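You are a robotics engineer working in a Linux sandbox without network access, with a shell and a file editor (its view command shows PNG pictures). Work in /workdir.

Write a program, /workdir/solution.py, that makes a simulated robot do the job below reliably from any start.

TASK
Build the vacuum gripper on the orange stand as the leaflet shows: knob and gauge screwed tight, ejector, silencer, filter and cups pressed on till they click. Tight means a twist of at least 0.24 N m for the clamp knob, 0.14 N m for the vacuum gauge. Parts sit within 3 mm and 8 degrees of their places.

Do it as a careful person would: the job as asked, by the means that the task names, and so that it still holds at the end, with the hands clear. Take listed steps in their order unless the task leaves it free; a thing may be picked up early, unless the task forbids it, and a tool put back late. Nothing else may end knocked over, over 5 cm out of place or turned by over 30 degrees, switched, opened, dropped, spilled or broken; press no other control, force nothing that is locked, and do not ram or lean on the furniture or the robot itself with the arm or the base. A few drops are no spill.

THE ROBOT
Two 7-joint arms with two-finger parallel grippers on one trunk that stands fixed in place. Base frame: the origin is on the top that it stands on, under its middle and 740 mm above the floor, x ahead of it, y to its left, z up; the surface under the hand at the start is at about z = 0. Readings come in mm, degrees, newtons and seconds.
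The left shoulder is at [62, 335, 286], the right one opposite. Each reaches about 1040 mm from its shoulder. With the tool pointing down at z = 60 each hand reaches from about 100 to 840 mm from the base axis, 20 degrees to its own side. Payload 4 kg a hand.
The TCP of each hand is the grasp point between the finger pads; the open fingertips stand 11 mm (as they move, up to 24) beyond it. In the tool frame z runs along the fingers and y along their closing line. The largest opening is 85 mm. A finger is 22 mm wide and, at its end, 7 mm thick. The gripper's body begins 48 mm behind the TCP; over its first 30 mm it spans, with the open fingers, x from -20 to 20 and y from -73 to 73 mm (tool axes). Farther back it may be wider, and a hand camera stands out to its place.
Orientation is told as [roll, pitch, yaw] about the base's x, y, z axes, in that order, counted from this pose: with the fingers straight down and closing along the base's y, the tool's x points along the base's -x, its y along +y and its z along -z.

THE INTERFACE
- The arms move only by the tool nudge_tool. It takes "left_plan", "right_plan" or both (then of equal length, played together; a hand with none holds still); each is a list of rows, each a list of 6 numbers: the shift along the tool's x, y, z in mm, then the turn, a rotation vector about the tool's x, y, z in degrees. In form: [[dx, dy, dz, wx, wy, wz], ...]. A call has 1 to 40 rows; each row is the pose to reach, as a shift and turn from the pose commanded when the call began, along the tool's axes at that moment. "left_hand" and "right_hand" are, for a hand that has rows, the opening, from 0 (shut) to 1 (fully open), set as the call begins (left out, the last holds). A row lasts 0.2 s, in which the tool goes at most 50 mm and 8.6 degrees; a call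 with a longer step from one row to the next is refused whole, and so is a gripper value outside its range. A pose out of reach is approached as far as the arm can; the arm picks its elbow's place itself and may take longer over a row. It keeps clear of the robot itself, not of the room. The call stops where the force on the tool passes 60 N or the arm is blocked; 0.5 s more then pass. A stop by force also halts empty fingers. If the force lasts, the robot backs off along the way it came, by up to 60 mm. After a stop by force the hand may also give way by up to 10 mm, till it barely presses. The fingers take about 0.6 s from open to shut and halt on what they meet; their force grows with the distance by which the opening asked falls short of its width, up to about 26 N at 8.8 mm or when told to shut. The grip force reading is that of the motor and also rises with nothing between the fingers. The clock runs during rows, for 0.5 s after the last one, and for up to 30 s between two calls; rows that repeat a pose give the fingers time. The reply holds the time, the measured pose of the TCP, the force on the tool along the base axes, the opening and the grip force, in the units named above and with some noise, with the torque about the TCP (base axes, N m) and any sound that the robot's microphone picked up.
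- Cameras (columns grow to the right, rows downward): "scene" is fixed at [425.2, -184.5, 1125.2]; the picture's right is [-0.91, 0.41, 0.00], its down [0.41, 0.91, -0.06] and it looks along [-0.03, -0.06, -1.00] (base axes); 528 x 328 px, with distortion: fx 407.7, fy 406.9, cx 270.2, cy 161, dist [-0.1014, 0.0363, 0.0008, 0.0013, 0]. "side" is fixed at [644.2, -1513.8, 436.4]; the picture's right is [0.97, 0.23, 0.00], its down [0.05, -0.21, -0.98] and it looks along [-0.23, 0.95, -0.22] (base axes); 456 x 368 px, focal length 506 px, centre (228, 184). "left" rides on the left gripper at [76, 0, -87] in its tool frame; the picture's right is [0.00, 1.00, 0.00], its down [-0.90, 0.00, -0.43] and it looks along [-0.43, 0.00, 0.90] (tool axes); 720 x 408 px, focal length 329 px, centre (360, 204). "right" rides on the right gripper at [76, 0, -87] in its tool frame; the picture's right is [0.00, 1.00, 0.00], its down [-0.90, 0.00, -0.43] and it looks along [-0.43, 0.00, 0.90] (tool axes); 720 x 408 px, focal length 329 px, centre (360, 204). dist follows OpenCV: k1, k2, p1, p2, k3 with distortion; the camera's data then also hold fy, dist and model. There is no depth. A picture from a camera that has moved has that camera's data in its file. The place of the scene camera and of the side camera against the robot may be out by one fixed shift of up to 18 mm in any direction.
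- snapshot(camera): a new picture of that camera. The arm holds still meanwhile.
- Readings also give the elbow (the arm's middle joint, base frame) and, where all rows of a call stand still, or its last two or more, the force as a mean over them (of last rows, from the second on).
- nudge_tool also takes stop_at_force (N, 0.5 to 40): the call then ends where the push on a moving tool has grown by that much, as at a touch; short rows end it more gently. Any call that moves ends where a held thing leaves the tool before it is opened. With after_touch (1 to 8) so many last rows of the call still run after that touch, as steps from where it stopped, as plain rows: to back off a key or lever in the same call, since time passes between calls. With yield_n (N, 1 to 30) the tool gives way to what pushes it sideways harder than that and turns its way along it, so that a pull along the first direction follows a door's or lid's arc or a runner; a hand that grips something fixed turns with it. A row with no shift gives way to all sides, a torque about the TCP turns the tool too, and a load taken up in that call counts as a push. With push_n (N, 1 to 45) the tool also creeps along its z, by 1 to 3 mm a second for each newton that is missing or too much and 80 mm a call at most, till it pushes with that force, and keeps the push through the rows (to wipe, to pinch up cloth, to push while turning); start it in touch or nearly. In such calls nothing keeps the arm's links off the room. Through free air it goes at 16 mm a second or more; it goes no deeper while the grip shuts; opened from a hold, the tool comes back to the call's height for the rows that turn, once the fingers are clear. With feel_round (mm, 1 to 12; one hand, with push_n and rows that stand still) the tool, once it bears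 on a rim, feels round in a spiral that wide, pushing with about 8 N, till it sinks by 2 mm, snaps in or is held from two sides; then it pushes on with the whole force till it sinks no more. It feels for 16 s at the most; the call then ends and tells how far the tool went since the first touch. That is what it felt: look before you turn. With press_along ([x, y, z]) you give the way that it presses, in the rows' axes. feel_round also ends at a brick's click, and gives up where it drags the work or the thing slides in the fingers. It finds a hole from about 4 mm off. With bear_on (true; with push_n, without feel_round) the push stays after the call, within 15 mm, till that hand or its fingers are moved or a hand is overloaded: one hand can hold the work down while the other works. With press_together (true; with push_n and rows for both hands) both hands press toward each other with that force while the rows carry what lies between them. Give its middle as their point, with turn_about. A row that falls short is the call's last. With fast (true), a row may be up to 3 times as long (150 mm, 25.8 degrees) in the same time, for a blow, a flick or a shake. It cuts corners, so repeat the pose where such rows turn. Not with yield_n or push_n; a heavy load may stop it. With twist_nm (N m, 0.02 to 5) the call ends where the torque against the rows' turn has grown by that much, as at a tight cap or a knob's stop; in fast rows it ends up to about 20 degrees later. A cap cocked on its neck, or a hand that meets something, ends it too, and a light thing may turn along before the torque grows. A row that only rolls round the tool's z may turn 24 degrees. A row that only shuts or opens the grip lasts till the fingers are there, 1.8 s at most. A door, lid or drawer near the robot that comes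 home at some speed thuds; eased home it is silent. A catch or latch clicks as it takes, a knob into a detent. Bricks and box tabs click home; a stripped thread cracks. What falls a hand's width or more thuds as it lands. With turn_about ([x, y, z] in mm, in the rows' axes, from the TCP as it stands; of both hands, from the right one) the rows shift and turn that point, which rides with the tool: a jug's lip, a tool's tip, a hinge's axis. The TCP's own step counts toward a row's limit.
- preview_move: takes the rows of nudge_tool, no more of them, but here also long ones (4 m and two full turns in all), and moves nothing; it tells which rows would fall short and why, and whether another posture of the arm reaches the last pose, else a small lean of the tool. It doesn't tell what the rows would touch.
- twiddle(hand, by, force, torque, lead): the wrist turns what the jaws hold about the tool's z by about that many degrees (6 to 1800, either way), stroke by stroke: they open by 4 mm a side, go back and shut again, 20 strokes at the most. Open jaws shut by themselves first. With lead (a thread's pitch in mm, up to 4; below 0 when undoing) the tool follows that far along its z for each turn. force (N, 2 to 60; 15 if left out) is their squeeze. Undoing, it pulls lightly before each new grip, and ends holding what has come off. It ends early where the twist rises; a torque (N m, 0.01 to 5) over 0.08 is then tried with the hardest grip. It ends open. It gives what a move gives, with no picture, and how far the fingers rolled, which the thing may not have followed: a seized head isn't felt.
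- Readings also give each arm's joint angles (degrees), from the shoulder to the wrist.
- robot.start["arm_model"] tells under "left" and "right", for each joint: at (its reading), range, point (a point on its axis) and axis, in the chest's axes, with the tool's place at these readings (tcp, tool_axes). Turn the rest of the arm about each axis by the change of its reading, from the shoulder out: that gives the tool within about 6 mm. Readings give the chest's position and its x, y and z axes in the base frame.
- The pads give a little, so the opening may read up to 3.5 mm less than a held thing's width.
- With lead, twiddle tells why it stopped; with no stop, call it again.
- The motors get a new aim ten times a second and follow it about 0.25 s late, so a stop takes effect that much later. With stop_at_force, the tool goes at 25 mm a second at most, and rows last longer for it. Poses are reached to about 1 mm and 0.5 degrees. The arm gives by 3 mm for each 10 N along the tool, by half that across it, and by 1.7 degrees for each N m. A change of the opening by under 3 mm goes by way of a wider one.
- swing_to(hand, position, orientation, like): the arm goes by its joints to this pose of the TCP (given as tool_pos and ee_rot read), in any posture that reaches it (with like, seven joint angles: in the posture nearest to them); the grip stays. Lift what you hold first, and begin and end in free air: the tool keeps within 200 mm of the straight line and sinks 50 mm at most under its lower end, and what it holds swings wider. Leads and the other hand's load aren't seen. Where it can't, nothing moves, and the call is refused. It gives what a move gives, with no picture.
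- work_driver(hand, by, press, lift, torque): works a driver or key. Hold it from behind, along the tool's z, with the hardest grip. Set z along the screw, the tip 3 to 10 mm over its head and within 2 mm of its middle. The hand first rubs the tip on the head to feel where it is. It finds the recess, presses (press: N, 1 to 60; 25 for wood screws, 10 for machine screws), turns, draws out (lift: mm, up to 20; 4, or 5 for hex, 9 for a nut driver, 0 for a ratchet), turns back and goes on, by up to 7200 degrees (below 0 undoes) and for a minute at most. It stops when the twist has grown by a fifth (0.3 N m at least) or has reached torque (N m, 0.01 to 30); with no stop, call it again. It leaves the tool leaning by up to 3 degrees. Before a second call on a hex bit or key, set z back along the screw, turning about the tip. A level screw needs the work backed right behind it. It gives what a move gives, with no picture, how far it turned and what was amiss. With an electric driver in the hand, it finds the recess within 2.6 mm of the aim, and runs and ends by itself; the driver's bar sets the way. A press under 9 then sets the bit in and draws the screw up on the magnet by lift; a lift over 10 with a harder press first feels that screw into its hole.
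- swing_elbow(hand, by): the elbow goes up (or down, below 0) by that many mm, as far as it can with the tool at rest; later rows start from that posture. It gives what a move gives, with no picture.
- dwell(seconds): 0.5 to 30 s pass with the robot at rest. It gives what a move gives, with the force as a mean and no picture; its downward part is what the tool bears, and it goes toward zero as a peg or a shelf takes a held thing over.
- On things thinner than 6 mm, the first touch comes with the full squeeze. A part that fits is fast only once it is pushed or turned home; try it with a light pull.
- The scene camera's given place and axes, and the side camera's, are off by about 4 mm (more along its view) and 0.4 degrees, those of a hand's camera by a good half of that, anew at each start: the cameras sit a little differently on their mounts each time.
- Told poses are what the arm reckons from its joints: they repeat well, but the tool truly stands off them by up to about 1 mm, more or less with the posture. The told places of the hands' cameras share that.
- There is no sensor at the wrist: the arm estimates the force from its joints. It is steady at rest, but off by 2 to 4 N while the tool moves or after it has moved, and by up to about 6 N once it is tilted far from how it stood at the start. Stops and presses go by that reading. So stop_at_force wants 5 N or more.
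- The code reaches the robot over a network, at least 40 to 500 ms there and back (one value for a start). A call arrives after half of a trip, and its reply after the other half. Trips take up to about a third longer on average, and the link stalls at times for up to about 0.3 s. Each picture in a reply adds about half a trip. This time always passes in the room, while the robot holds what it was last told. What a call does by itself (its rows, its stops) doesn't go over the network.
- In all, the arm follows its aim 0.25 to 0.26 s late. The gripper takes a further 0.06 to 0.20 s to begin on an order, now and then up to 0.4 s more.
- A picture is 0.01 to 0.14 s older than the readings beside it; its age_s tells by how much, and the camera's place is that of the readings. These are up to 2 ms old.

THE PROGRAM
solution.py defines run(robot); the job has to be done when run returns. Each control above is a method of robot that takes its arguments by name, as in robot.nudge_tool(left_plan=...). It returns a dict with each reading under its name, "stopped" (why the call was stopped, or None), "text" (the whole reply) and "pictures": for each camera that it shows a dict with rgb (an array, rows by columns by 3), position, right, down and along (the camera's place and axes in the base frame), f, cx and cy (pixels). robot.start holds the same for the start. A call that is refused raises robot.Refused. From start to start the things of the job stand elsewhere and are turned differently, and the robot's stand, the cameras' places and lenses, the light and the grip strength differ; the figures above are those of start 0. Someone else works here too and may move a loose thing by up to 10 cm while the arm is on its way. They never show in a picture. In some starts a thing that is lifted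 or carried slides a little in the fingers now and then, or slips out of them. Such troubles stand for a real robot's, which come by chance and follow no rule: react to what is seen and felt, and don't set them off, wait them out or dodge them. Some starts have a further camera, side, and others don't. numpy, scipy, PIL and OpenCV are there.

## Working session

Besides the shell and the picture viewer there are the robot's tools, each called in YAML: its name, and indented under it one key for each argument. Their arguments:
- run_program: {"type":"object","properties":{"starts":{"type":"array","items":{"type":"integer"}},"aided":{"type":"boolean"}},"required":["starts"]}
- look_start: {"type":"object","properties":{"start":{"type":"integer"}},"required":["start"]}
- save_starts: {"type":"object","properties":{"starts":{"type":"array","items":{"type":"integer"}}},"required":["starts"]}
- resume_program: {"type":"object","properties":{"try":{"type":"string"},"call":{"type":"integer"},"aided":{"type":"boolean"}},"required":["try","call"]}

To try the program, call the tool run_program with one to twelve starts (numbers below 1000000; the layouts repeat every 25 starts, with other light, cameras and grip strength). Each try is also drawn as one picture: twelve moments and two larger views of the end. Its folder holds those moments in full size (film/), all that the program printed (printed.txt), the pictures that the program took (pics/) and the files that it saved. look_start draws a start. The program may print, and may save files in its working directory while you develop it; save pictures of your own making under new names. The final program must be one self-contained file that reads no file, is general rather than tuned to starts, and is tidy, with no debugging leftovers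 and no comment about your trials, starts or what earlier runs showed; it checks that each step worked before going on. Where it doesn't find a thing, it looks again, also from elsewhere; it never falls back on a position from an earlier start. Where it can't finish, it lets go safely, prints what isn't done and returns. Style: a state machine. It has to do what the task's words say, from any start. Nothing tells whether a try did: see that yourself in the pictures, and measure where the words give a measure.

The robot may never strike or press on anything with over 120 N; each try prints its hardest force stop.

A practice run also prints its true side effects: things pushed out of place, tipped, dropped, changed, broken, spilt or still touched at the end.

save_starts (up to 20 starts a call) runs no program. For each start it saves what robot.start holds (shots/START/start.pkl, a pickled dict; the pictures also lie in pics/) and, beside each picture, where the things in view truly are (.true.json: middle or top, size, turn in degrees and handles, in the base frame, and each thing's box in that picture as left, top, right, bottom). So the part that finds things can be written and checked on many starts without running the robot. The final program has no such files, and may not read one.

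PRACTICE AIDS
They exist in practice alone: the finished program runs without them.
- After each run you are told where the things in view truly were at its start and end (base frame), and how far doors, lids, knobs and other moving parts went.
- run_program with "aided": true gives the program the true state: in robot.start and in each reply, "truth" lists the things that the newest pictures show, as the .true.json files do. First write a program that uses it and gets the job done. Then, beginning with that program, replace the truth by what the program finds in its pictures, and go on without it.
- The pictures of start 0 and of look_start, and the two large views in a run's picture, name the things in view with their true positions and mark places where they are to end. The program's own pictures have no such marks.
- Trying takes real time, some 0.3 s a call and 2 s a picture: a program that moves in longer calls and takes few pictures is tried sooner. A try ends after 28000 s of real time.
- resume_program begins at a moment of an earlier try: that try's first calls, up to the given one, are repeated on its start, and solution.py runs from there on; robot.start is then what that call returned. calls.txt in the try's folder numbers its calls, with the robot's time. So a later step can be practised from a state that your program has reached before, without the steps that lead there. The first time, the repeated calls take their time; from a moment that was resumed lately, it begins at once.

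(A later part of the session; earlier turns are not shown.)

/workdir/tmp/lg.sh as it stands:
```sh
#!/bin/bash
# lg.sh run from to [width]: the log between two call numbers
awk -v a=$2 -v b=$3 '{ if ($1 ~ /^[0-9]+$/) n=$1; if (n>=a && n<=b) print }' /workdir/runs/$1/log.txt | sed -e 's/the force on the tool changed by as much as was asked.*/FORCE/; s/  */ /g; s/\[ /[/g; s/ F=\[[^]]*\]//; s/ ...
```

```bash
cd /workdir && tmp/lg.sh 016_start301 50 75 130 | grep -v -E "PRINT|nudge"; grep -E "^ +stand" runs/016_start301/log.txt | grep -o -E "cup\[[^q]*q[0-9.]*|cpu" | tr '\n' ' ' | sed 's/cpu/\n/g; s/  */ /g'; grep -E "plan .* cup" runs/016_start301/log.txt | sed 's/  */ /g' | uniq | cut -c1-100
```

```text
 50 swing l p=[279.1 -319. 123.3] r=[0.2 0. 90.2] w=56.3 [71. 63. -2. 35. 2. 82. 18.] 
 52 picture 16 left approach
== choose (step 0, call 52)
 plan left cup[278 -319 13]q0.75 slant 0 open 46 -> [370. -100. 0.1] cpu 1.7
== grasp (step 0, call 52)
 TROUBLE the fingers shut to 0 mm, which is not the suction cup
== recover (step 0, call 56)
== choose (step 0, call 57)
== search (step 0, call 57)
 59 swing l p=[272.9 -283.4 190.1] r=[0.1 0.2 89.8] w=85.1 [70. 53. -1. 44. 0. 83. 19.] 
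 60 picture 17 left search
 61 swing l p=[273.8 -282.9 189.8] r=[-0.2 0. 0.3] w=85.1 [70. 53. -2. 44. 1. 83. 108.] 
 62 picture 18 left search
 63 swing l p=[273.3 -283.6 190.4] r=[-0.2 0. -45. ] w=85.1 [70. 53. -3. 44. 2. 83. 153.] 
 64 picture 19 left search
 stand[302 -250 41]q0.77 tray[334 -495 9]q0.84 tray[364 43 8]q0.71 rest[159 -303 6]q0.74 frame[255 47 29]q0.90 plate[379 -348 6]q0
== choose (step 0, call 64)
 plan left sleeve[290 -160 18]q0.84 slant 0 open 32 -> [310. -100. 0.1] cpu 1.1
== approach (step 0, call 64)
 66 swing l p=[290.6 -159.6 132.3] r=[-0.2 -0.1 -30. ] w=56.3 [63. 40. -2. 81. 2. 58. 144.] 
 68 picture 20 left approach
== choose (step 0, call 68)
 plan left sleeve[290 -160 18]q0.89 slant 0 open 32 -> [310. -100. 0.1] cpu 0.5
== grasp (step 0, call 68)
== carry (step 0, call 72)
 74 swing l p=[310.2 -99.9 115.5] r=[-0.2 0. -90.3] w=18 [60. 37. -0. 92. -0. 51. -149.] 
== set_down (step 0, call 75)
cup[ 340 -150 14]q0.86 cup[ 340 -672 14]q0.84 cup[ 279 -319 13]q0.80 cup[ 232 -623 14]q0.76 
 cup[ 340 -150 14]q0.86 cup[ 340 -672 14]q0.84 cup[ 232 -623 14]q0.76 cup[ 220 -318 14]t180q0.80 
 cup[ 340 -672 14]q0.84 cup[ 232 -623 14]q0.76 cup[ 220 -318 14]t180q0.80 cup[ 390 -100 13]q0.94 
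 cup[ 220 -318 14]t180q0.76 
 cup[ 220 -318 14]t180q0.72 
 cup[ 220 -318 14]t180q0.76 
 cup[ 220 -318 14]t180q0.76 
 cup[ 220 -318 14]t180q0.70 
  plan left cup[ 279 -319 13]q0.80 slant 0 open 46 -> [ 370. -100. 0.1] cpu 1.8
 plan left cup[ 278 -319 13]q0.75 slant 0 open 46 -> [ 370. -100. 0.1] cpu 1.7
 plan left cup[ 340 -150 14]q0.86 slant 0 open 46 -> [ 390. -100. 0.1] cpu 1.6
 plan left cup[ 340 -151 14]q0.93 slant 0 open 46 -> [ 390. -100. 0.1] cpu 1.2
 plan right cup[ 390 -100 13]q0.94 slant 0 open 46 -> step cpu 0.2
 plan right cup[389 -99 13]q0.93 slant 0 open 46 -> step cpu 0.2
 plan right cup[ 340 -672 14]q0.84 slant 0 open 46 -> [210. -80. 0.1] cpu 0.6
 plan right cup[ 339 -673 13]q0.92 slant 0 open 46 -> [210. -80. 0.1] cpu 0.6
 plan left cup[210 -79 13]q0.91 slant 0 open 46 -> step cpu 0.2
 plan left cup[211 -80 13]q0.96 slant 0 open 46 -> step cpu 0.2
 plan right cup[ 232 -623 14]q0.76 slant 0 open 46 -> step cpu 0.1
 plan right cup[ 231 -622 14]q0.94 slant 0 open 46 -> step cpu 0.1
```

```bash
cd /workdir; wc -l src/*.py; cat src/a_head.py src/b_shapes.py src/c_kit.py
```

```text
   92 src/a_head.py
  194 src/b_shapes.py
  119 src/c_kit.py
   57 src/d_hand.py
   51 src/e_chain.py
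  209 src/f_sight.py
  162 src/g_arm.py
  199 src/h_find.py
  159 src/i_world.py
  268 src/j_plan.py
  461 src/k_job.py
 1971 total
"""Builds the vacuum gripper on the orange stand, in the order of the leaflet.

Lengths are in mm, angles in degrees, forces in N. Poses are 4 x 4 matrices.
"""
import itertools
import math
import re
from collections import Counter, namedtuple
from dataclasses import dataclass, replace
from enum import Enum, auto
from functools import cache, cached_property

import cv2
import numpy as np
from scipy.spatial.transform import Rotation

# ---------------------------------------------------------------- geometry

UP = np.array([0.0, 0.0, 1.0])


def frame(rotation=None, origin=(0, 0, 0)):
    pose = np.eye(4)
    if rotation is not None:
        pose[:3, :3] = rotation
    pose[:3, 3] = origin
    return pose


def shift(x=0.0, y=0.0, z=0.0):
    return frame(None, (x, y, z))


def turn(x=0.0, y=0.0, z=0.0):
    """The turn by a rotation vector."""
    return frame(cv2.Rodrigues(np.radians(np.array([x, y, z], float)))[0])


def along(origin, direction):
    """A pose at the origin whose z has been tipped into the direction by the shortest way."""
    axis = np.cross(UP, direction)
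    axis = unit(axis) if np.linalg.norm(axis) > 1e-6 else np.array([1.0, 0.0, 0.0])
    return shift(*origin) @ turn(*axis * angle_between(UP, direction))


def lifted(pose, height):
    return shift(z=height) @ pose


def inverse(pose):
    return frame(pose[:3, :3].T, -pose[:3, :3].T @ pose[:3, 3])


def carry(pose, points):
    return np.asarray(points, float) @ pose[:3, :3].T + pose[:3, 3]


def unit(vectors):
    return vectors / np.maximum(np.linalg.norm(vectors, axis=-1, keepdims=True), 1e-9)


def wrap(angle):
    return (angle + 180.0) % 360.0 - 180.0


def heading(vector):
    return math.degrees(math.atan2(vector[1], vector[0]))


def angle_between(a, b):
    return math.degrees(math.acos(np.clip(unit(a) @ unit(b), -1, 1)))


def difference(start, end):
    """Shift and rotation vector that lead from one pose to another, in the first one's axes."""
    step = inverse(start) @ end
    return np.r_[step[:3, 3], Rotation.from_matrix(step[:3, :3]).as_rotvec(degrees=True)]


def apart(a, b):
    """Distance between two points, seen from above."""
    return math.hypot(a[0] - b[0], a[1] - b[1])


def tilt_of(pose):
    return angle_between(pose[:3, 2], UP)


def grid(*axes):
    return np.stack(np.meshgrid(*axes, indexing="ij"), -1).reshape(-1, len(axes))


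# ---------------------------------------------------------------- shapes

TABLE, WOOD, ORANGE, RED, BLUE, GREEN, BRASS, BLACK, WHITE, SHINY = range(10)

# A round solid has the radius a at z0 and b at z1; a box has the half sizes a and b.
# edges names those that show in a picture: b(ottom), t(op), s(ides).
Solid = namedtuple("Solid", "round x y z0 z1 a b paint edges")


def drum(z0, z1, radius, paint, top=None, x=0.0, y=0.0, edges="bts"):
    return Solid(True, x, y, z0, z1, radius, radius if top is None else top, paint, edges)


def box(z0, z1, half_x, half_y, paint, x=0.0, y=0.0, edges="bts"):
    return Solid(False, x, y, z0, z1, half_x, half_y, paint, edges)


def hole(z, radius, x=0.0, y=0.0):
    return drum(z - 0.05, z + 0.05, radius, BLACK, x=x, y=y, edges="t")


def pin(z0, z1, radius, paint, x=0.0, y=0.0):
    return [drum(z0, z1 - 1, radius, paint, x=x, y=y, edges="bs"),
            drum(z1 - 1, z1, radius, paint, radius - 1, x, y, "t")]


def line(start, end, count=None):
    """Points along a line, each followed by the line's direction."""
    start, end = np.array(start, float), np.array(end, float)
    count = count or int(np.clip(np.linalg.norm(end - start) / 2, 3, 30))
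    part = (np.arange(count)[:, None] + 0.5) / count
    return np.c_[start + part * (end - start), np.tile(unit(end - start), (count, 1))]


def slab(origin, rays, low, high):
    first, second = (low - origin) / rays, (high - origin) / rays
    return np.minimum(first, second), np.maximum(first, second)


class Shape:
    """A rigid thing, made of boxes and round solids that stand along its z."""

    def __init__(self, solids, lines=()):
        self.solids = solids
        self.lines = list(lines)
        self.height = max(s.z1 for s in solids)
        spans = np.array([(max(s.a, s.b),) * 2 if s.round else (s.a, s.b) for s in solids])
        places = np.array([(s.x, s.y) for s in solids])
        low = np.r_[(places - spans).min(0), min(s.z0 for s in solids)]
        high = np.r_[(places + spans).max(0), self.height]
        self.middle, self.half = (low + high) / 2, (high - low) / 2
        self.reach = float(np.linalg.norm(self.half))

    @cached_property
    def fixed_edges(self):
        found = list(self.lines)
        for s in self.solids:
            corners = [(s.x + i * s.a, s.y + j * s.b) for i, j in ((1, 1), (-1, 1), (-1, -1), (1, -1))]
            for name, z, radius in (("b", s.z0, s.a), ("t", s.z1, s.b)):
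                if name in s.edges and s.round:
                    angles = np.linspace(0, 2 * np.pi, int(np.clip(4 * radius, 16, 80)), endpoint=False)
                    cos, sin = np.cos(angles), np.sin(angles)
                    found.append(np.c_[s.x + radius * cos, s.y + radius * sin, z + 0 * cos, -sin, cos, 0 * cos])
                elif name in s.edges:
                    found += [line((*corners[i - 1], z), (*corners[i], z)) for i in range(4)]
            if "s" in s.edges and not s.round:
                found += [line((*corner, s.z0), (*corner, s.z1)) for corner in corners]
        return found

    def depth_along(self, direction):
        """How far the shape reaches from its origin in that direction."""
        x, y, z = direction
        return max(s.x * x + s.y * y + height * z + (radius * math.hypot(x, y) if s.round else s.a * abs(x) + s.b * abs(y))
                   for s in self.solids for height, radius in ((s.z0, s.a), (s.z1, s.b)))

    @cached_property
    def balls(self):
        """Balls (x, y, z, radius) that about fill the shape."""
        def spaced(low, high, radius):
            count = max(1, math.ceil((high - low) / radius) - 1)
            return np.linspace(low + radius, high - radius, count)

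        found = []
        for s in self.solids:
            half_x, half_y = (max(s.a, s.b),) * 2 if s.round else (s.a, s.b)
            radius = min(half_x, half_y, (s.z1 - s.z0) / 2)
            if radius > 1:
                places = grid(spaced(-half_x, half_x, radius), spaced(-half_y, half_y, radius),
                              spaced(s.z0, s.z1, radius))
                if s.round:
                    out = np.linalg.norm(places[:, :2], axis=1, keepdims=True)
                    places[:, :2] *= np.minimum(1, (half_x - radius) / np.maximum(out, 1e-6))
                found.append(np.c_[places + (s.x, s.y, 0), np.full(len(places), radius)])
        return np.vstack(found)

    def edges(self, eye):
        """Edge points and their directions, with the round solids' outlines as the eye sees them."""
        found = list(self.fixed_edges)
        for s in self.solids:
            offset = complex(eye[0] - s.x, eye[1] - s.y)
            radius = s.a + (s.b - s.a) * (eye[2] - s.z0) / (s.z1 - s.z0)
            if s.round and "s" in s.edges and abs(radius) < abs(offset):
                for side in (1, -1):
                    angle = np.angle(offset) + side * math.acos(radius / abs(offset))
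                    cos, sin = math.cos(angle), math.sin(angle)
                    found.append(line((s.x + s.a * cos, s.y + s.a * sin, s.z0),
                                      (s.x + s.b * cos, s.y + s.b * sin, s.z1)))
        return np.vstack(found)

    def cast(self, eye, rays):
        """How far each ray gets before it meets the shape, and the paint that it meets."""
        depth, paint = np.full(len(rays), np.inf), np.full(len(rays), TABLE)
        dx, dy, dz = np.where(np.abs(rays) < 1e-9, 1e-9, rays).T
        for s in self.solids:
            x, y = eye[0] - s.x, eye[1] - s.y
            near, far = slab(eye[2], dz, s.z0, s.z1)
            if s.round:
                slope = (s.b - s.a) / (s.z1 - s.z0)
                radius, growth = s.a + slope * (eye[2] - s.z0), slope * dz
                a = dx * dx + dy * dy - growth * growth + 1e-12
                b = x * dx + y * dy - radius * growth
                c = x * x + y * y - radius * radius
                square = b * b - a * c
                flank = (-b - np.sqrt(np.abs(square))) / a
                on_cap = (a * near + 2 * b) * near + c < 0
                near = np.where(on_cap, near, np.where((square > 0) & (flank > near), flank, np.inf))
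            else:
                for origin, along, half in ((x, dx, s.a), (y, dy, s.b)):
                    low, high = slab(origin, along, -half, half)
                    near, far = np.maximum(near, low), np.minimum(far, high)
            hit = (near < far) & (near > 0) & (near < depth)
            depth[hit], paint[hit] = near[hit], s.paint
        return depth, paint

    def distance(self, points):
        """Distance of each point from the shape, below zero inside it."""
        best = np.full(len(points), np.inf)
        for s in self.solids:
            x, y = points[:, 0] - s.x, points[:, 1] - s.y
            over = np.maximum(s.z0 - points[:, 2], points[:, 2] - s.z1)
            if s.round:
                gaps = np.array([np.hypot(x, y) - np.interp(points[:, 2], (s.z0, s.z1), (s.a, s.b)), over])
            else:
                gaps = np.array([np.abs(x) - s.a, np.abs(y) - s.b, over])
            best = np.minimum(best, np.linalg.norm(np.maximum(gaps, 0), axis=0) + np.minimum(gaps.max(0), 0))
        return best


@dataclass(eq=False)
class Body:
    """A shape at a pose."""
    shape: Shape
    pose: np.ndarray

    @property
    def middle(self):
        return carry(self.pose, self.shape.middle)

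    def cast(self, eye, rays):
        return self.shape.cast(carry(inverse(self.pose), eye), rays @ self.pose[:3, :3])

    def distance(self, points):
        return self.shape.distance(carry(inverse(self.pose), points))

    def balls(self):
        return carry_balls(self.pose, self.shape.balls)


def carry_balls(pose, balls):
    return np.c_[carry(pose, balls[:, :3]), balls[:, 3]]


def clearance(balls, bodies, enough=30.0):
    """The narrowest gap between the balls and the bodies, as far as it is less than enough."""
    for body in bodies:
        near = balls[np.linalg.norm(balls[:, :3] - body.middle, axis=1) - balls[:, 3] < body.shape.reach + enough]
        if len(near):
            enough = min(enough, float((body.distance(near[:, :3]) - near[:, 3]).min()))
    return enough


def cast_all(bodies, eye, rays):
    """How far each ray gets before it meets one of the bodies, and the paint that it meets."""
    depth, paint = np.full(len(rays), np.inf), np.full(len(rays), TABLE)
    for body in bodies:
        offset = body.middle - eye
        near = np.flatnonzero(offset @ offset - np.maximum(rays @ offset, 0) ** 2 < body.shape.reach ** 2)
        if len(near):
            far, colour = body.cast(eye, rays[near])
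            first = far < depth[near]
            depth[near[first]], paint[near[first]] = far[first], colour[first]
    return depth, paint


# ---------------------------------------------------------------- the kit


@dataclass(frozen=True, eq=False)
class Kind:
    """A sort of thing on the table: how it looks and how it is taken. Heights count from its bottom."""
    name: str
    shape: Shape
    marks: tuple           # paints that give it away, each with a height and a radius
    sides: int = 0         # how many turns leave its outline as it is; 0 if it is round
    keys: int = 0          # how many of its last solids tell those sides apart
    width: float = 0.0     # between the fingers
    tip: float = 0.0       # height of the fingertips in a straight grasp
    band: tuple = ()       # heights between which it is that wide
    tilts: tuple = (0,)    # how it may come to rest


STEMS = [(i * 88.0, j * 48.0) for i in (1, -1) for j in (1, -1)]
GAUGE_AT, EJECTOR_AT, FILTER_AT, PIN_AT = 58.0, -46.0, -88.0, -19.0
LEANING, LYING, INVERTED = 20, 90, 180


def tray_shape(half_width, rows):
    pegs = [drum(9, 17, 2.4, WOOD, x=x, y=y, edges="") for x in (-78, -26, 26, 78) for y in rows]
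    return Shape([box(0, 9, 99.5, half_width, WOOD, edges="t"), *pegs])


STAND = Kind("stand", Shape(
    [box(0, 8, 49.8, 49.8, ORANGE), drum(8, 28, 34, ORANGE, edges="b"), drum(28, 40, 31.4, SHINY),
     *pin(40, 81, 4, SHINY), *pin(40, 61, 3, SHINY, y=PIN_AT)]), ((ORANGE, 8, 50),), sides=4, keys=2)
WIDE_TRAY = Kind("wide tray", tray_shape(47.5, (-26, 26)), ((WOOD, 9, 55),), sides=2)
NARROW_TRAY = Kind("narrow tray", tray_shape(21.5, (0,)), ((WOOD, 9, 25),), sides=2)
REST = Kind("washer rest", Shape(
    [box(0, 4, 24.8, 19.8, WOOD, edges="t"), drum(4, 13, 7, WOOD, edges="")]), ((WOOD, 4, 24),), sides=2)

PLATE = Kind("adapter plate", Shape(
    [box(0, 12, 27, 27, BLUE), hole(12, 4.6), hole(12, 3.6, y=PIN_AT)]),
    ((BLUE, 12, 27),), sides=4, keys=1, width=54, tip=2, band=(0, 12))
FRAME = Kind("gripper frame", Shape(
    [box(0, 12, 74.8, 26, WHITE, edges="t"), box(0, 12, 12.8, 60.6, WHITE, x=87.6, edges="t"),
     box(0, 12, 12.8, 60.6, WHITE, x=-87.6, edges="t"), *(s for x, y in STEMS for s in pin(12, 58, 4, SHINY, x, y)),
     hole(12, 4.6), hole(12, 3.6, y=PIN_AT), *pin(12, 20.7, 4.9, BRASS, x=GAUGE_AT),
     *pin(12, 21, 4.9, BRASS, x=EJECTOR_AT), *pin(12, 21, 2.9, BRASS, x=FILTER_AT)]),
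    ((WHITE, 12, 30),), sides=2, keys=7, width=52, tip=1.5, band=(0, 12))
WASHER = Kind("washer", Shape(
    [drum(0, 4, 11.9, WHITE), hole(4, 4.6), hole(0, 4.6)]),
    ((WHITE, 17, 12), (WHITE, 4, 12)), width=24, tip=0.6, band=(0, 4))
KNOB = Kind("clamp knob", Shape(
    [drum(0, 5, 12, BLACK), drum(5, 16, 15.8, BLACK), hole(16, 4.6), hole(0, 4.6)]),
    ((BLACK, 12, 16),), width=32, tip=5, band=(5, 16), tilts=(0, LYING, INVERTED))
GAUGE = Kind("vacuum gauge", Shape(
    [drum(0, 10.7, 9.6, BRASS), drum(10.7, 25.7, 16.4, SHINY), drum(25.7, 27, 16.4, WHITE, 15, edges="t"),
     hole(0, 5.3)]),
    ((WHITE, 27, 15), (BRASS, 22, 9)), width=33, tip=11, band=(11, 25.5), tilts=(0, 58, LYING, INVERTED))
EJECTOR = Kind("ejector", Shape(
    [drum(0, 25, 10.9, BRASS), *pin(25, 34, 3.2, BRASS), hole(0, 5.3)]),
    ((BRASS, 18, 12),), width=22, tip=6, band=(0, 25), tilts=(0, LEANING, LYING))
SILENCER = Kind("silencer", Shape(
    [drum(0, 22, 8, WHITE), drum(22, 24, 8, WHITE, 6, edges="t"), hole(0, 3.6)]),
    ((WHITE, 21, 8),), width=16, tip=5, band=(0, 22), tilts=(0, LYING, INVERTED))
FILTER = Kind("air filter", Shape(
    [drum(0, 10.3, 10.4, BLACK), drum(10.3, 28.7, 10.4, GREEN, edges="ts"),
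     drum(28.7, 32, 10.4, GREEN, 7.5, edges="t")]),
    ((GREEN, 20, 11),), width=21, tip=10, band=(0, 28.5), tilts=(0, LEANING, LYING, INVERTED))
SLEEVE = Kind("stem sleeve", Shape(
    [drum(0, 36, 8.9, BLACK), hole(36, 4.6), hole(0, 4.6)]),
    ((BLACK, 18, 11),), width=18, tip=16, band=(0, 36), tilts=(0, LEANING, LYING))
CUP = Kind("suction cup", Shape(
    [drum(0, 11, 8.9, BRASS, edges="bs"), drum(11, 15.8, 9, RED, 13.9, edges="t"),
     drum(15.8, 19.5, 13.9, RED, 9, edges=""), drum(19.5, 27, 9, RED, 16.1, edges="t"), hole(0, 4.4)]),
    ((RED, 22, 15),), width=32, tip=8, band=(22, 27), tilts=(0, LEANING, 75, INVERTED))


class Joint(Enum):
    LAID = auto()
    SCREWED = auto()
    PRESSED = auto()


@dataclass(frozen=True, eq=False)
class Step:
    """One step of the leaflet. Its place is told in the axes of the stand or of the frame."""
    kind: Kind
    base: Kind
    place: tuple        # of the part's bottom, once it is home
    top: float          # height of the pin that it goes over
    joint: Joint = Joint.LAID
    twist: float = 0.0  # N m to tighten it with

    @property
    def entry(self):
        """How high over its seat the part meets its pin."""
        return self.top - self.place[2]


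LEAFLET = [
    Step(PLATE, STAND, (0, 0, 40), 81),
    Step(FRAME, STAND, (0, 0, 52), 81),
    Step(WASHER, STAND, (0, 0, 64), 81),
    Step(KNOB, STAND, (0, 0, 68), 81, Joint.SCREWED, 0.33),
    Step(GAUGE, FRAME, (GAUGE_AT, 0, 12), 21, Joint.SCREWED, 0.2),
    Step(EJECTOR, FRAME, (EJECTOR_AT, 0, 12), 21, Joint.PRESSED),
    Step(SILENCER, FRAME, (EJECTOR_AT, 0, 38), 46, Joint.PRESSED),
    Step(FILTER, FRAME, (FILTER_AT, 0, 12), 21, Joint.PRESSED),
    *(Step(SLEEVE, FRAME, (x, y, 12), 58) for x, y in STEMS),
    *(Step(CUP, FRAME, (x, y, 48), 58, Joint.PRESSED) for x, y in STEMS)]


@dataclass(eq=False)
class Thing(Body):
    """A body that is known for what it is."""
    kind: Kind = None
    quality: float = 1.0

    @classmethod
    def at(cls, kind, pose, quality=1.0):
        return cls(kind.shape, pose, kind, quality)
```

```bash
cd /workdir; cat src/d_hand.py src/e_chain.py src/g_arm.py
```

```text
# ---------------------------------------------------------------- the hand, in tool axes

FULL_OPENING = 85.0
LENS = shift(75.7, 0, -87.6) @ turn(y=-25.48) @ turn(z=90)
DOWNWARD = turn(y=180)


def tip_length(opening):
    """How far the fingertips stand beyond the TCP; the fingers swing on links."""
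    return math.sqrt(56.21 ** 2 - (opening / 2 - 5.87) ** 2) - 31.93


def pad_shape(opening):
    """The two pads, with those of their edges that show in the hand's picture."""
    tip, gap = tip_length(opening), opening / 2
    solids, lines = [], []
    for side in (1, -1):
        solids.append(box(tip - 35, tip - 2, 9, 2, SHINY, y=side * (gap + 3.5), edges=""))
        for start, end, count in (((5, 0.33, 0), (-6, 0.33, 0), 12),
                                  ((-11.1, 0.33, -6), (-11.1, 0.33, -35), 20),
                                  ((10.3, 1.5, -2.3), (10.3, 6, -2.3), 12),
                                  ((11.1, 6.9, -6), (11.1, 6.9, -35), 16),
                                  ((11.1, 1.76, -6), (11.1, 1.76, -35), 16),
                                  ((11.1, 3, -37.5), (11.1, 6.3, -37.5), 10)):
            lines.append(line(*[(x, side * (gap + y), tip + z) for x, y, z in (start, end)], count))
    return Shape(solids, lines)


def finger_shape(opening):
    """What the fingers and their links hide from the hand's camera."""
    tip, gap = tip_length(opening), opening / 2
    solids = [box(-90, tip - 55, 24, 72, SHINY)]
    for side in (1, -1):
        solids += [box(tip - 38, tip + 0.5, 11.7, 3.8, SHINY, y=side * (gap + 3.5)),
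                   box(tip - 42, tip - 9, 9, 4, SHINY, y=side * (gap + 10)),
                   box(tip - 62, tip - 36, 16, 16, SHINY, y=side * (gap + 17))]
    return Shape(solids)


@cache
def hand_balls(opening):
    """Balls (x, y, z, radius) that fill the hand: fingers, links, body, camera and wrist."""
    tip, gap = tip_length(opening), opening / 2
    balls = [(0, 0, z, 46) for z in (-125, -165, -205, -245)]
    balls += [(82, 0, -100, 27), (52, 0, -112, 22), (-50, 0, -110, 26), (58, 0, -172, 30)]
    for side in (1, -1):
        balls += [(x, side * (gap + 3.7), tip - z, 3.7) for x in (-7.3, 0, 7.3) for z in (3.7, 10, 17, 24, 31)]
        balls += [(x, side * (gap + 7.5), tip - z, 6) for x in (-4, 4) for z in (15, 24, 33)]
        balls += [(x, side * (gap + 10), tip - 47, 10) for x in (-10, 10)]
        balls += [(0, side * (gap + 19), tip - 50, 14), (0, side * (0.6 * gap + 31), tip / 2 - 62, 16),
                  (0, side * (0.2 * gap + 48), -80, 16), (0, side * 20, -70, 22), (0, side * 22, -95, 30)]
    return np.array(balls, float)


WHOLE_HAND = Shape([drum(-310, -95, 52, SHINY), box(-100, 25, 26, 75, SHINY), box(-200, -70, 55, 32, SHINY, x=58)])


# ---------------------------------------------------------------- kinematics


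class Chain:
    """The joints of one arm. Its postures keep the elbow above the line from shoulder to wrist."""

    def __init__(self, model, chest):
        self.limits = np.array(model["range"], float)
        self.points = carry(chest, model["point"])
        self.axes = unit(np.array(model["axis"], float) @ chest[:3, :3].T)
        self.tool = chest @ frame(np.array(model["tool_axes"], float).T, model["tcp"])
        self.points, self.axes, self.tool = self.forward(-np.array(model["at"], float))
        self.signs = np.sign(self.axes.sum(1))
        self.shoulder = np.r_[self.points[0, :2], self.points[1, 2]]
        self.sideways = self.points[5, 1] - self.shoulder[1]
        self.upper, self.fore, self.hand = np.diff([*self.points[[1, 3, 5], 2], self.tool[2, 3]])

    def forward(self, joints):
        """The joints' places and axes, and the pose of the tool."""
        moved, points, axes = np.eye(4), [], []
        for point, axis, angle in zip(self.points, self.axes, joints):
            points.append(carry(moved, point))
            axes.append(moved[:3, :3] @ axis)
            rotation = turn(*axis * angle)[:3, :3]
            moved = moved @ frame(rotation, point - rotation @ point)
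        return np.array(points), np.array(axes), moved @ self.tool

    def solve(self, pose):
        """Joint angles for a pose of the tool, or None where it is out of reach."""
        x, y, height = carry(pose, (0, 0, -self.hand)) - self.shoulder
        out = math.sqrt(max(x * x + y * y - self.sideways ** 2, 0))
        cosine = (out ** 2 + height ** 2 - self.upper ** 2 - self.fore ** 2) / (2 * self.upper * self.fore)
        if abs(cosine) >= 1:
            return None
        bend = math.acos(cosine)
        bearing = math.degrees(math.atan2(y, x) - math.atan2(self.sideways, out))
        lift = math.atan2(out, height) - math.atan2(self.fore * math.sin(bend), self.upper + self.fore * cosine)
        lift, bend = math.degrees(lift), math.degrees(bend)
        rest = (turn(z=bearing) @ turn(y=lift + bend))[:3, :3].T @ pose[:3, :3] @ self.tool[:3, :3].T
        twist = (heading(rest[:, 2]) + 90) % 180 - 90
        rest = turn(z=-twist)[:3, :3] @ rest
        nod, roll = heading((rest[2, 2], rest[0, 2])), heading((rest[1, 1], rest[1, 0]))
        return self.signs * wrap(np.array([bearing, lift, 0, bend, twist, nod, roll]))

    def slack(self, joints):
        """How far the tightest joint is from its limit."""
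        if joints is None:
            return -math.inf
        return float(np.minimum(joints - self.limits[:, 0], self.limits[:, 1] - joints).min())


# ---------------------------------------------------------------- the arms

NO_BALLS = np.zeros((0, 4))
STILL = [0.0] * 6
GIVE = 0.3  # mm that the arm gives along the tool for each newton


class Trouble(Exception):
    """The step in hand can't go on as planned."""


class Link:
    """The line to the robot. It keeps the newest readings, and whether the last catch heard took or came apart."""

    def __init__(self, robot):
        self.robot, self.reading = robot, robot.start
        self.clicked = False

    def call(self, control, **arguments):
        try:
            self.reading = getattr(self.robot, control)(**arguments)
        except self.robot.Refused as refusal:
            raise Trouble(f"{control} was refused: {refusal}") from refusal
        for heard in re.findall(r"heard:.*", self.reading["text"]):
            for sound in re.findall(r"snap|click|pop", heard):
                self.clicked = sound != "pop"
        return self.reading


class Arm:
    """One arm with its hand and camera. Its aim is the pose that it was last told to take."""

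    def __init__(self, link, name):
        start = link.robot.start
        self.link, self.name = link, name
        self.chain = Chain(start["arm_model"][name], frame(np.array(start["chest axes"]).T, start["chest position"]))
        self.side = float(np.sign(self.chain.shoulder[1]))
        self.aim = self.pose
        self.lens, self.table_colour = LENS, None

    def read(self, what):
        return np.array(self.link.reading[f"{self.name}_{what}"], float)

    @property
    def pose(self):
        rotation = Rotation.from_euler("xyz", self.read("ee_rot"), degrees=True).as_matrix()
        return frame(rotation, self.read("tool_pos")) @ DOWNWARD

    @property
    def opening(self):
        return float(np.clip(self.read("width"), 0, FULL_OPENING))

    def reaches(self, pose, slack=4.0):
        return self.chain.slack(self.chain.solve(pose)) > slack

    def beside_shoulder(self, outward, distance, height):
        """A pose that points down, so many degrees outward from straight ahead, the camera away from the shoulder."""
        return shift(*self.chain.shoulder[:2], height) @ turn(z=self.side * outward) @ shift(distance) @ turn(x=180)

    def raised(self, pose, height):
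        """The pose lifted to at least that height, and drawn in as far as the arm needs it."""
        pose = shift(z=max(height - pose[2, 3], 0)) @ pose
        inward = np.r_[unit(self.chain.shoulder[:2] - pose[:2, 3]), 0]
        poses = (shift(*inward * way) @ pose for way in range(0, 241, 30))
        return next((pose for pose in poses if self.reaches(pose)), None)

    def balls(self, joints, carried):
        """Balls that fill the arm's links and what it carries (given in tool axes)."""
        points, _, tool = self.chain.forward(joints)
        links = np.r_[np.linspace(points[1], points[3], 8)[3:], np.linspace(points[3], points[5], 7)[1:]]
        return np.r_[np.c_[links, np.full(len(links), 55.0)], carry_balls(tool, carried)]

    def bodies(self, joints=None):
        """The arm as an obstacle for the other one."""
        points, _, tool = self.chain.forward(self.read("joint angles") if joints is None else joints)
        links = [Body(Shape([drum(-55, np.linalg.norm(end - start) + 55, 60, SHINY)]), along(start, end - start))
                 for start, end in (points[[1, 3]], points[[3, 5]])]
        return [*links, Body(WHOLE_HAND, tool)]

    def nudge(self, rows, opening=None, **options):
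        """Plays rows that lie on one line, and keeps track of the aim."""
        options[f"{self.name}_plan"] = np.array(rows, float).tolist()
        if opening is not None:
            options[f"{self.name}_hand"] = min(opening / FULL_OPENING, 1.0)
        reply = self.link.call("nudge_tool", **options)
        last = np.array(rows[-1], float)
        if reply["stopped"]:
            last *= np.clip(difference(self.aim, self.pose)[:3] @ last[:3] / max(last[:3] @ last[:3], 1e-9), 0, 1)
        self.aim = self.aim @ shift(*last[:3]) @ turn(*last[3:])
        if "now the measured" in reply["text"] or np.linalg.norm(difference(self.aim, self.pose)) > 8:
            self.aim = self.pose
        return reply

    def glide(self, target, step=30.0, rest=1, **options):
        """Goes to the target in a straight line."""
        way = difference(self.aim, target)
        count = max(1, math.ceil(np.linalg.norm(way[:3]) / step), math.ceil(np.linalg.norm(way[3:]) / 7))
        return self.nudge([way * min(row / count, 1) for row in range(1, count + rest + 1)], **options)

    def grip(self, opening):
        return self.nudge([STILL], opening)

    def feel_round(self):
        """Feels straight down and round about for a hole, then eases off."""
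        force = 11
        reply = self.nudge([STILL] * 3, push_n=force, press_along=(-self.aim[2, :3]).tolist(), feel_round=4)
        if "now the measured" not in reply["text"]:
            self.aim = lifted(self.pose, -GIVE * force)
            self.glide(self.pose, rest=0)

    def swing(self, target):
        orientation = Rotation.from_matrix((target @ DOWNWARD)[:3, :3]).as_euler("xyz", degrees=True)
        reply = self.link.call("swing_to", hand=self.name, position=target[:3, 3].tolist(),
                               orientation=orientation.tolist(), like=self.chain.solve(target).tolist())
        arrived = np.linalg.norm(difference(target, self.pose)) < 5
        self.aim = target if arrived else self.pose
        if not arrived:
            raise Trouble(f"the {self.name} arm didn't get there: {reply['stopped']}")
        return reply

    def gap_along(self, way, carried, obstacles):
        """The narrowest gap to the obstacles while the arm swings through these poses."""
        stops = [self.read("joint angles"), *(self.chain.solve(pose) for pose in way)]
        balls = [self.balls(joints, carried) for start, end in itertools.pairwise(stops)
                 for joints in np.linspace(start, end, 2 + int(np.abs(end - start).max() / 3))]
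        return clearance(np.vstack(balls), obstacles)

    def route(self, target, obstacles, load=NO_BALLS):
        """The poses to swing through on the lowest way to the target that keeps well clear, or None."""
        carried = np.r_[hand_balls(self.opening), load]
        wanted = min(clearance(carry_balls(pose, carried), obstacles, 22.0) for pose in (self.aim, target)) - 2
        firsts, lasts = ([(0, []), *((height, [self.raised(pose, height)]) for height in (130, 170, 220, 280, 360)
                                     if height > pose[2, 3] + 10)] for pose in (self.aim, target))
        pairs = sorted(itertools.product(firsts, lasts), key=lambda pair: pair[0][0] ** 2 + pair[1][0] ** 2)
        ways = [[*first, *last, target] for (_, first), (_, last) in pairs]
        ways += [[*firsts[-1][1], self.beside_shoulder(outward, 330, 380), *lasts[-1][1], target] for outward in (-50, 0)]
        best, widest = None, 3.0
        for way in ways:
            if all(pose is not None and self.reaches(pose, 1) for pose in way):
                gap = self.gap_along(way, carried, obstacles)
                if gap >= wanted:
                    return way
                if gap > widest:
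                    best, widest = way, gap
        return best

    def picture(self):
        return self.link.robot.snapshot(camera=self.name)["pictures"][self.name]

    def view(self, picture, hiders):
        """The view in a picture that was taken where the hand now is."""
        axes = np.array([picture["right"], picture["down"], picture["along"]]).T
        tool = frame(Rotation.from_matrix(axes @ LENS[:3, :3].T).as_matrix(), self.read("tool_pos"))
        view = View(picture, tool @ self.lens, [Body(finger_shape(self.opening), tool), *hiders])
        view.tool = tool
        return view

    def outlook(self, tool):
        """A view that tells what the camera would take in with the hand open at this pose."""
        return View(self.link.robot.start["pictures"][self.name], tool @ LENS, [Body(finger_shape(FULL_OPENING), tool)])
```

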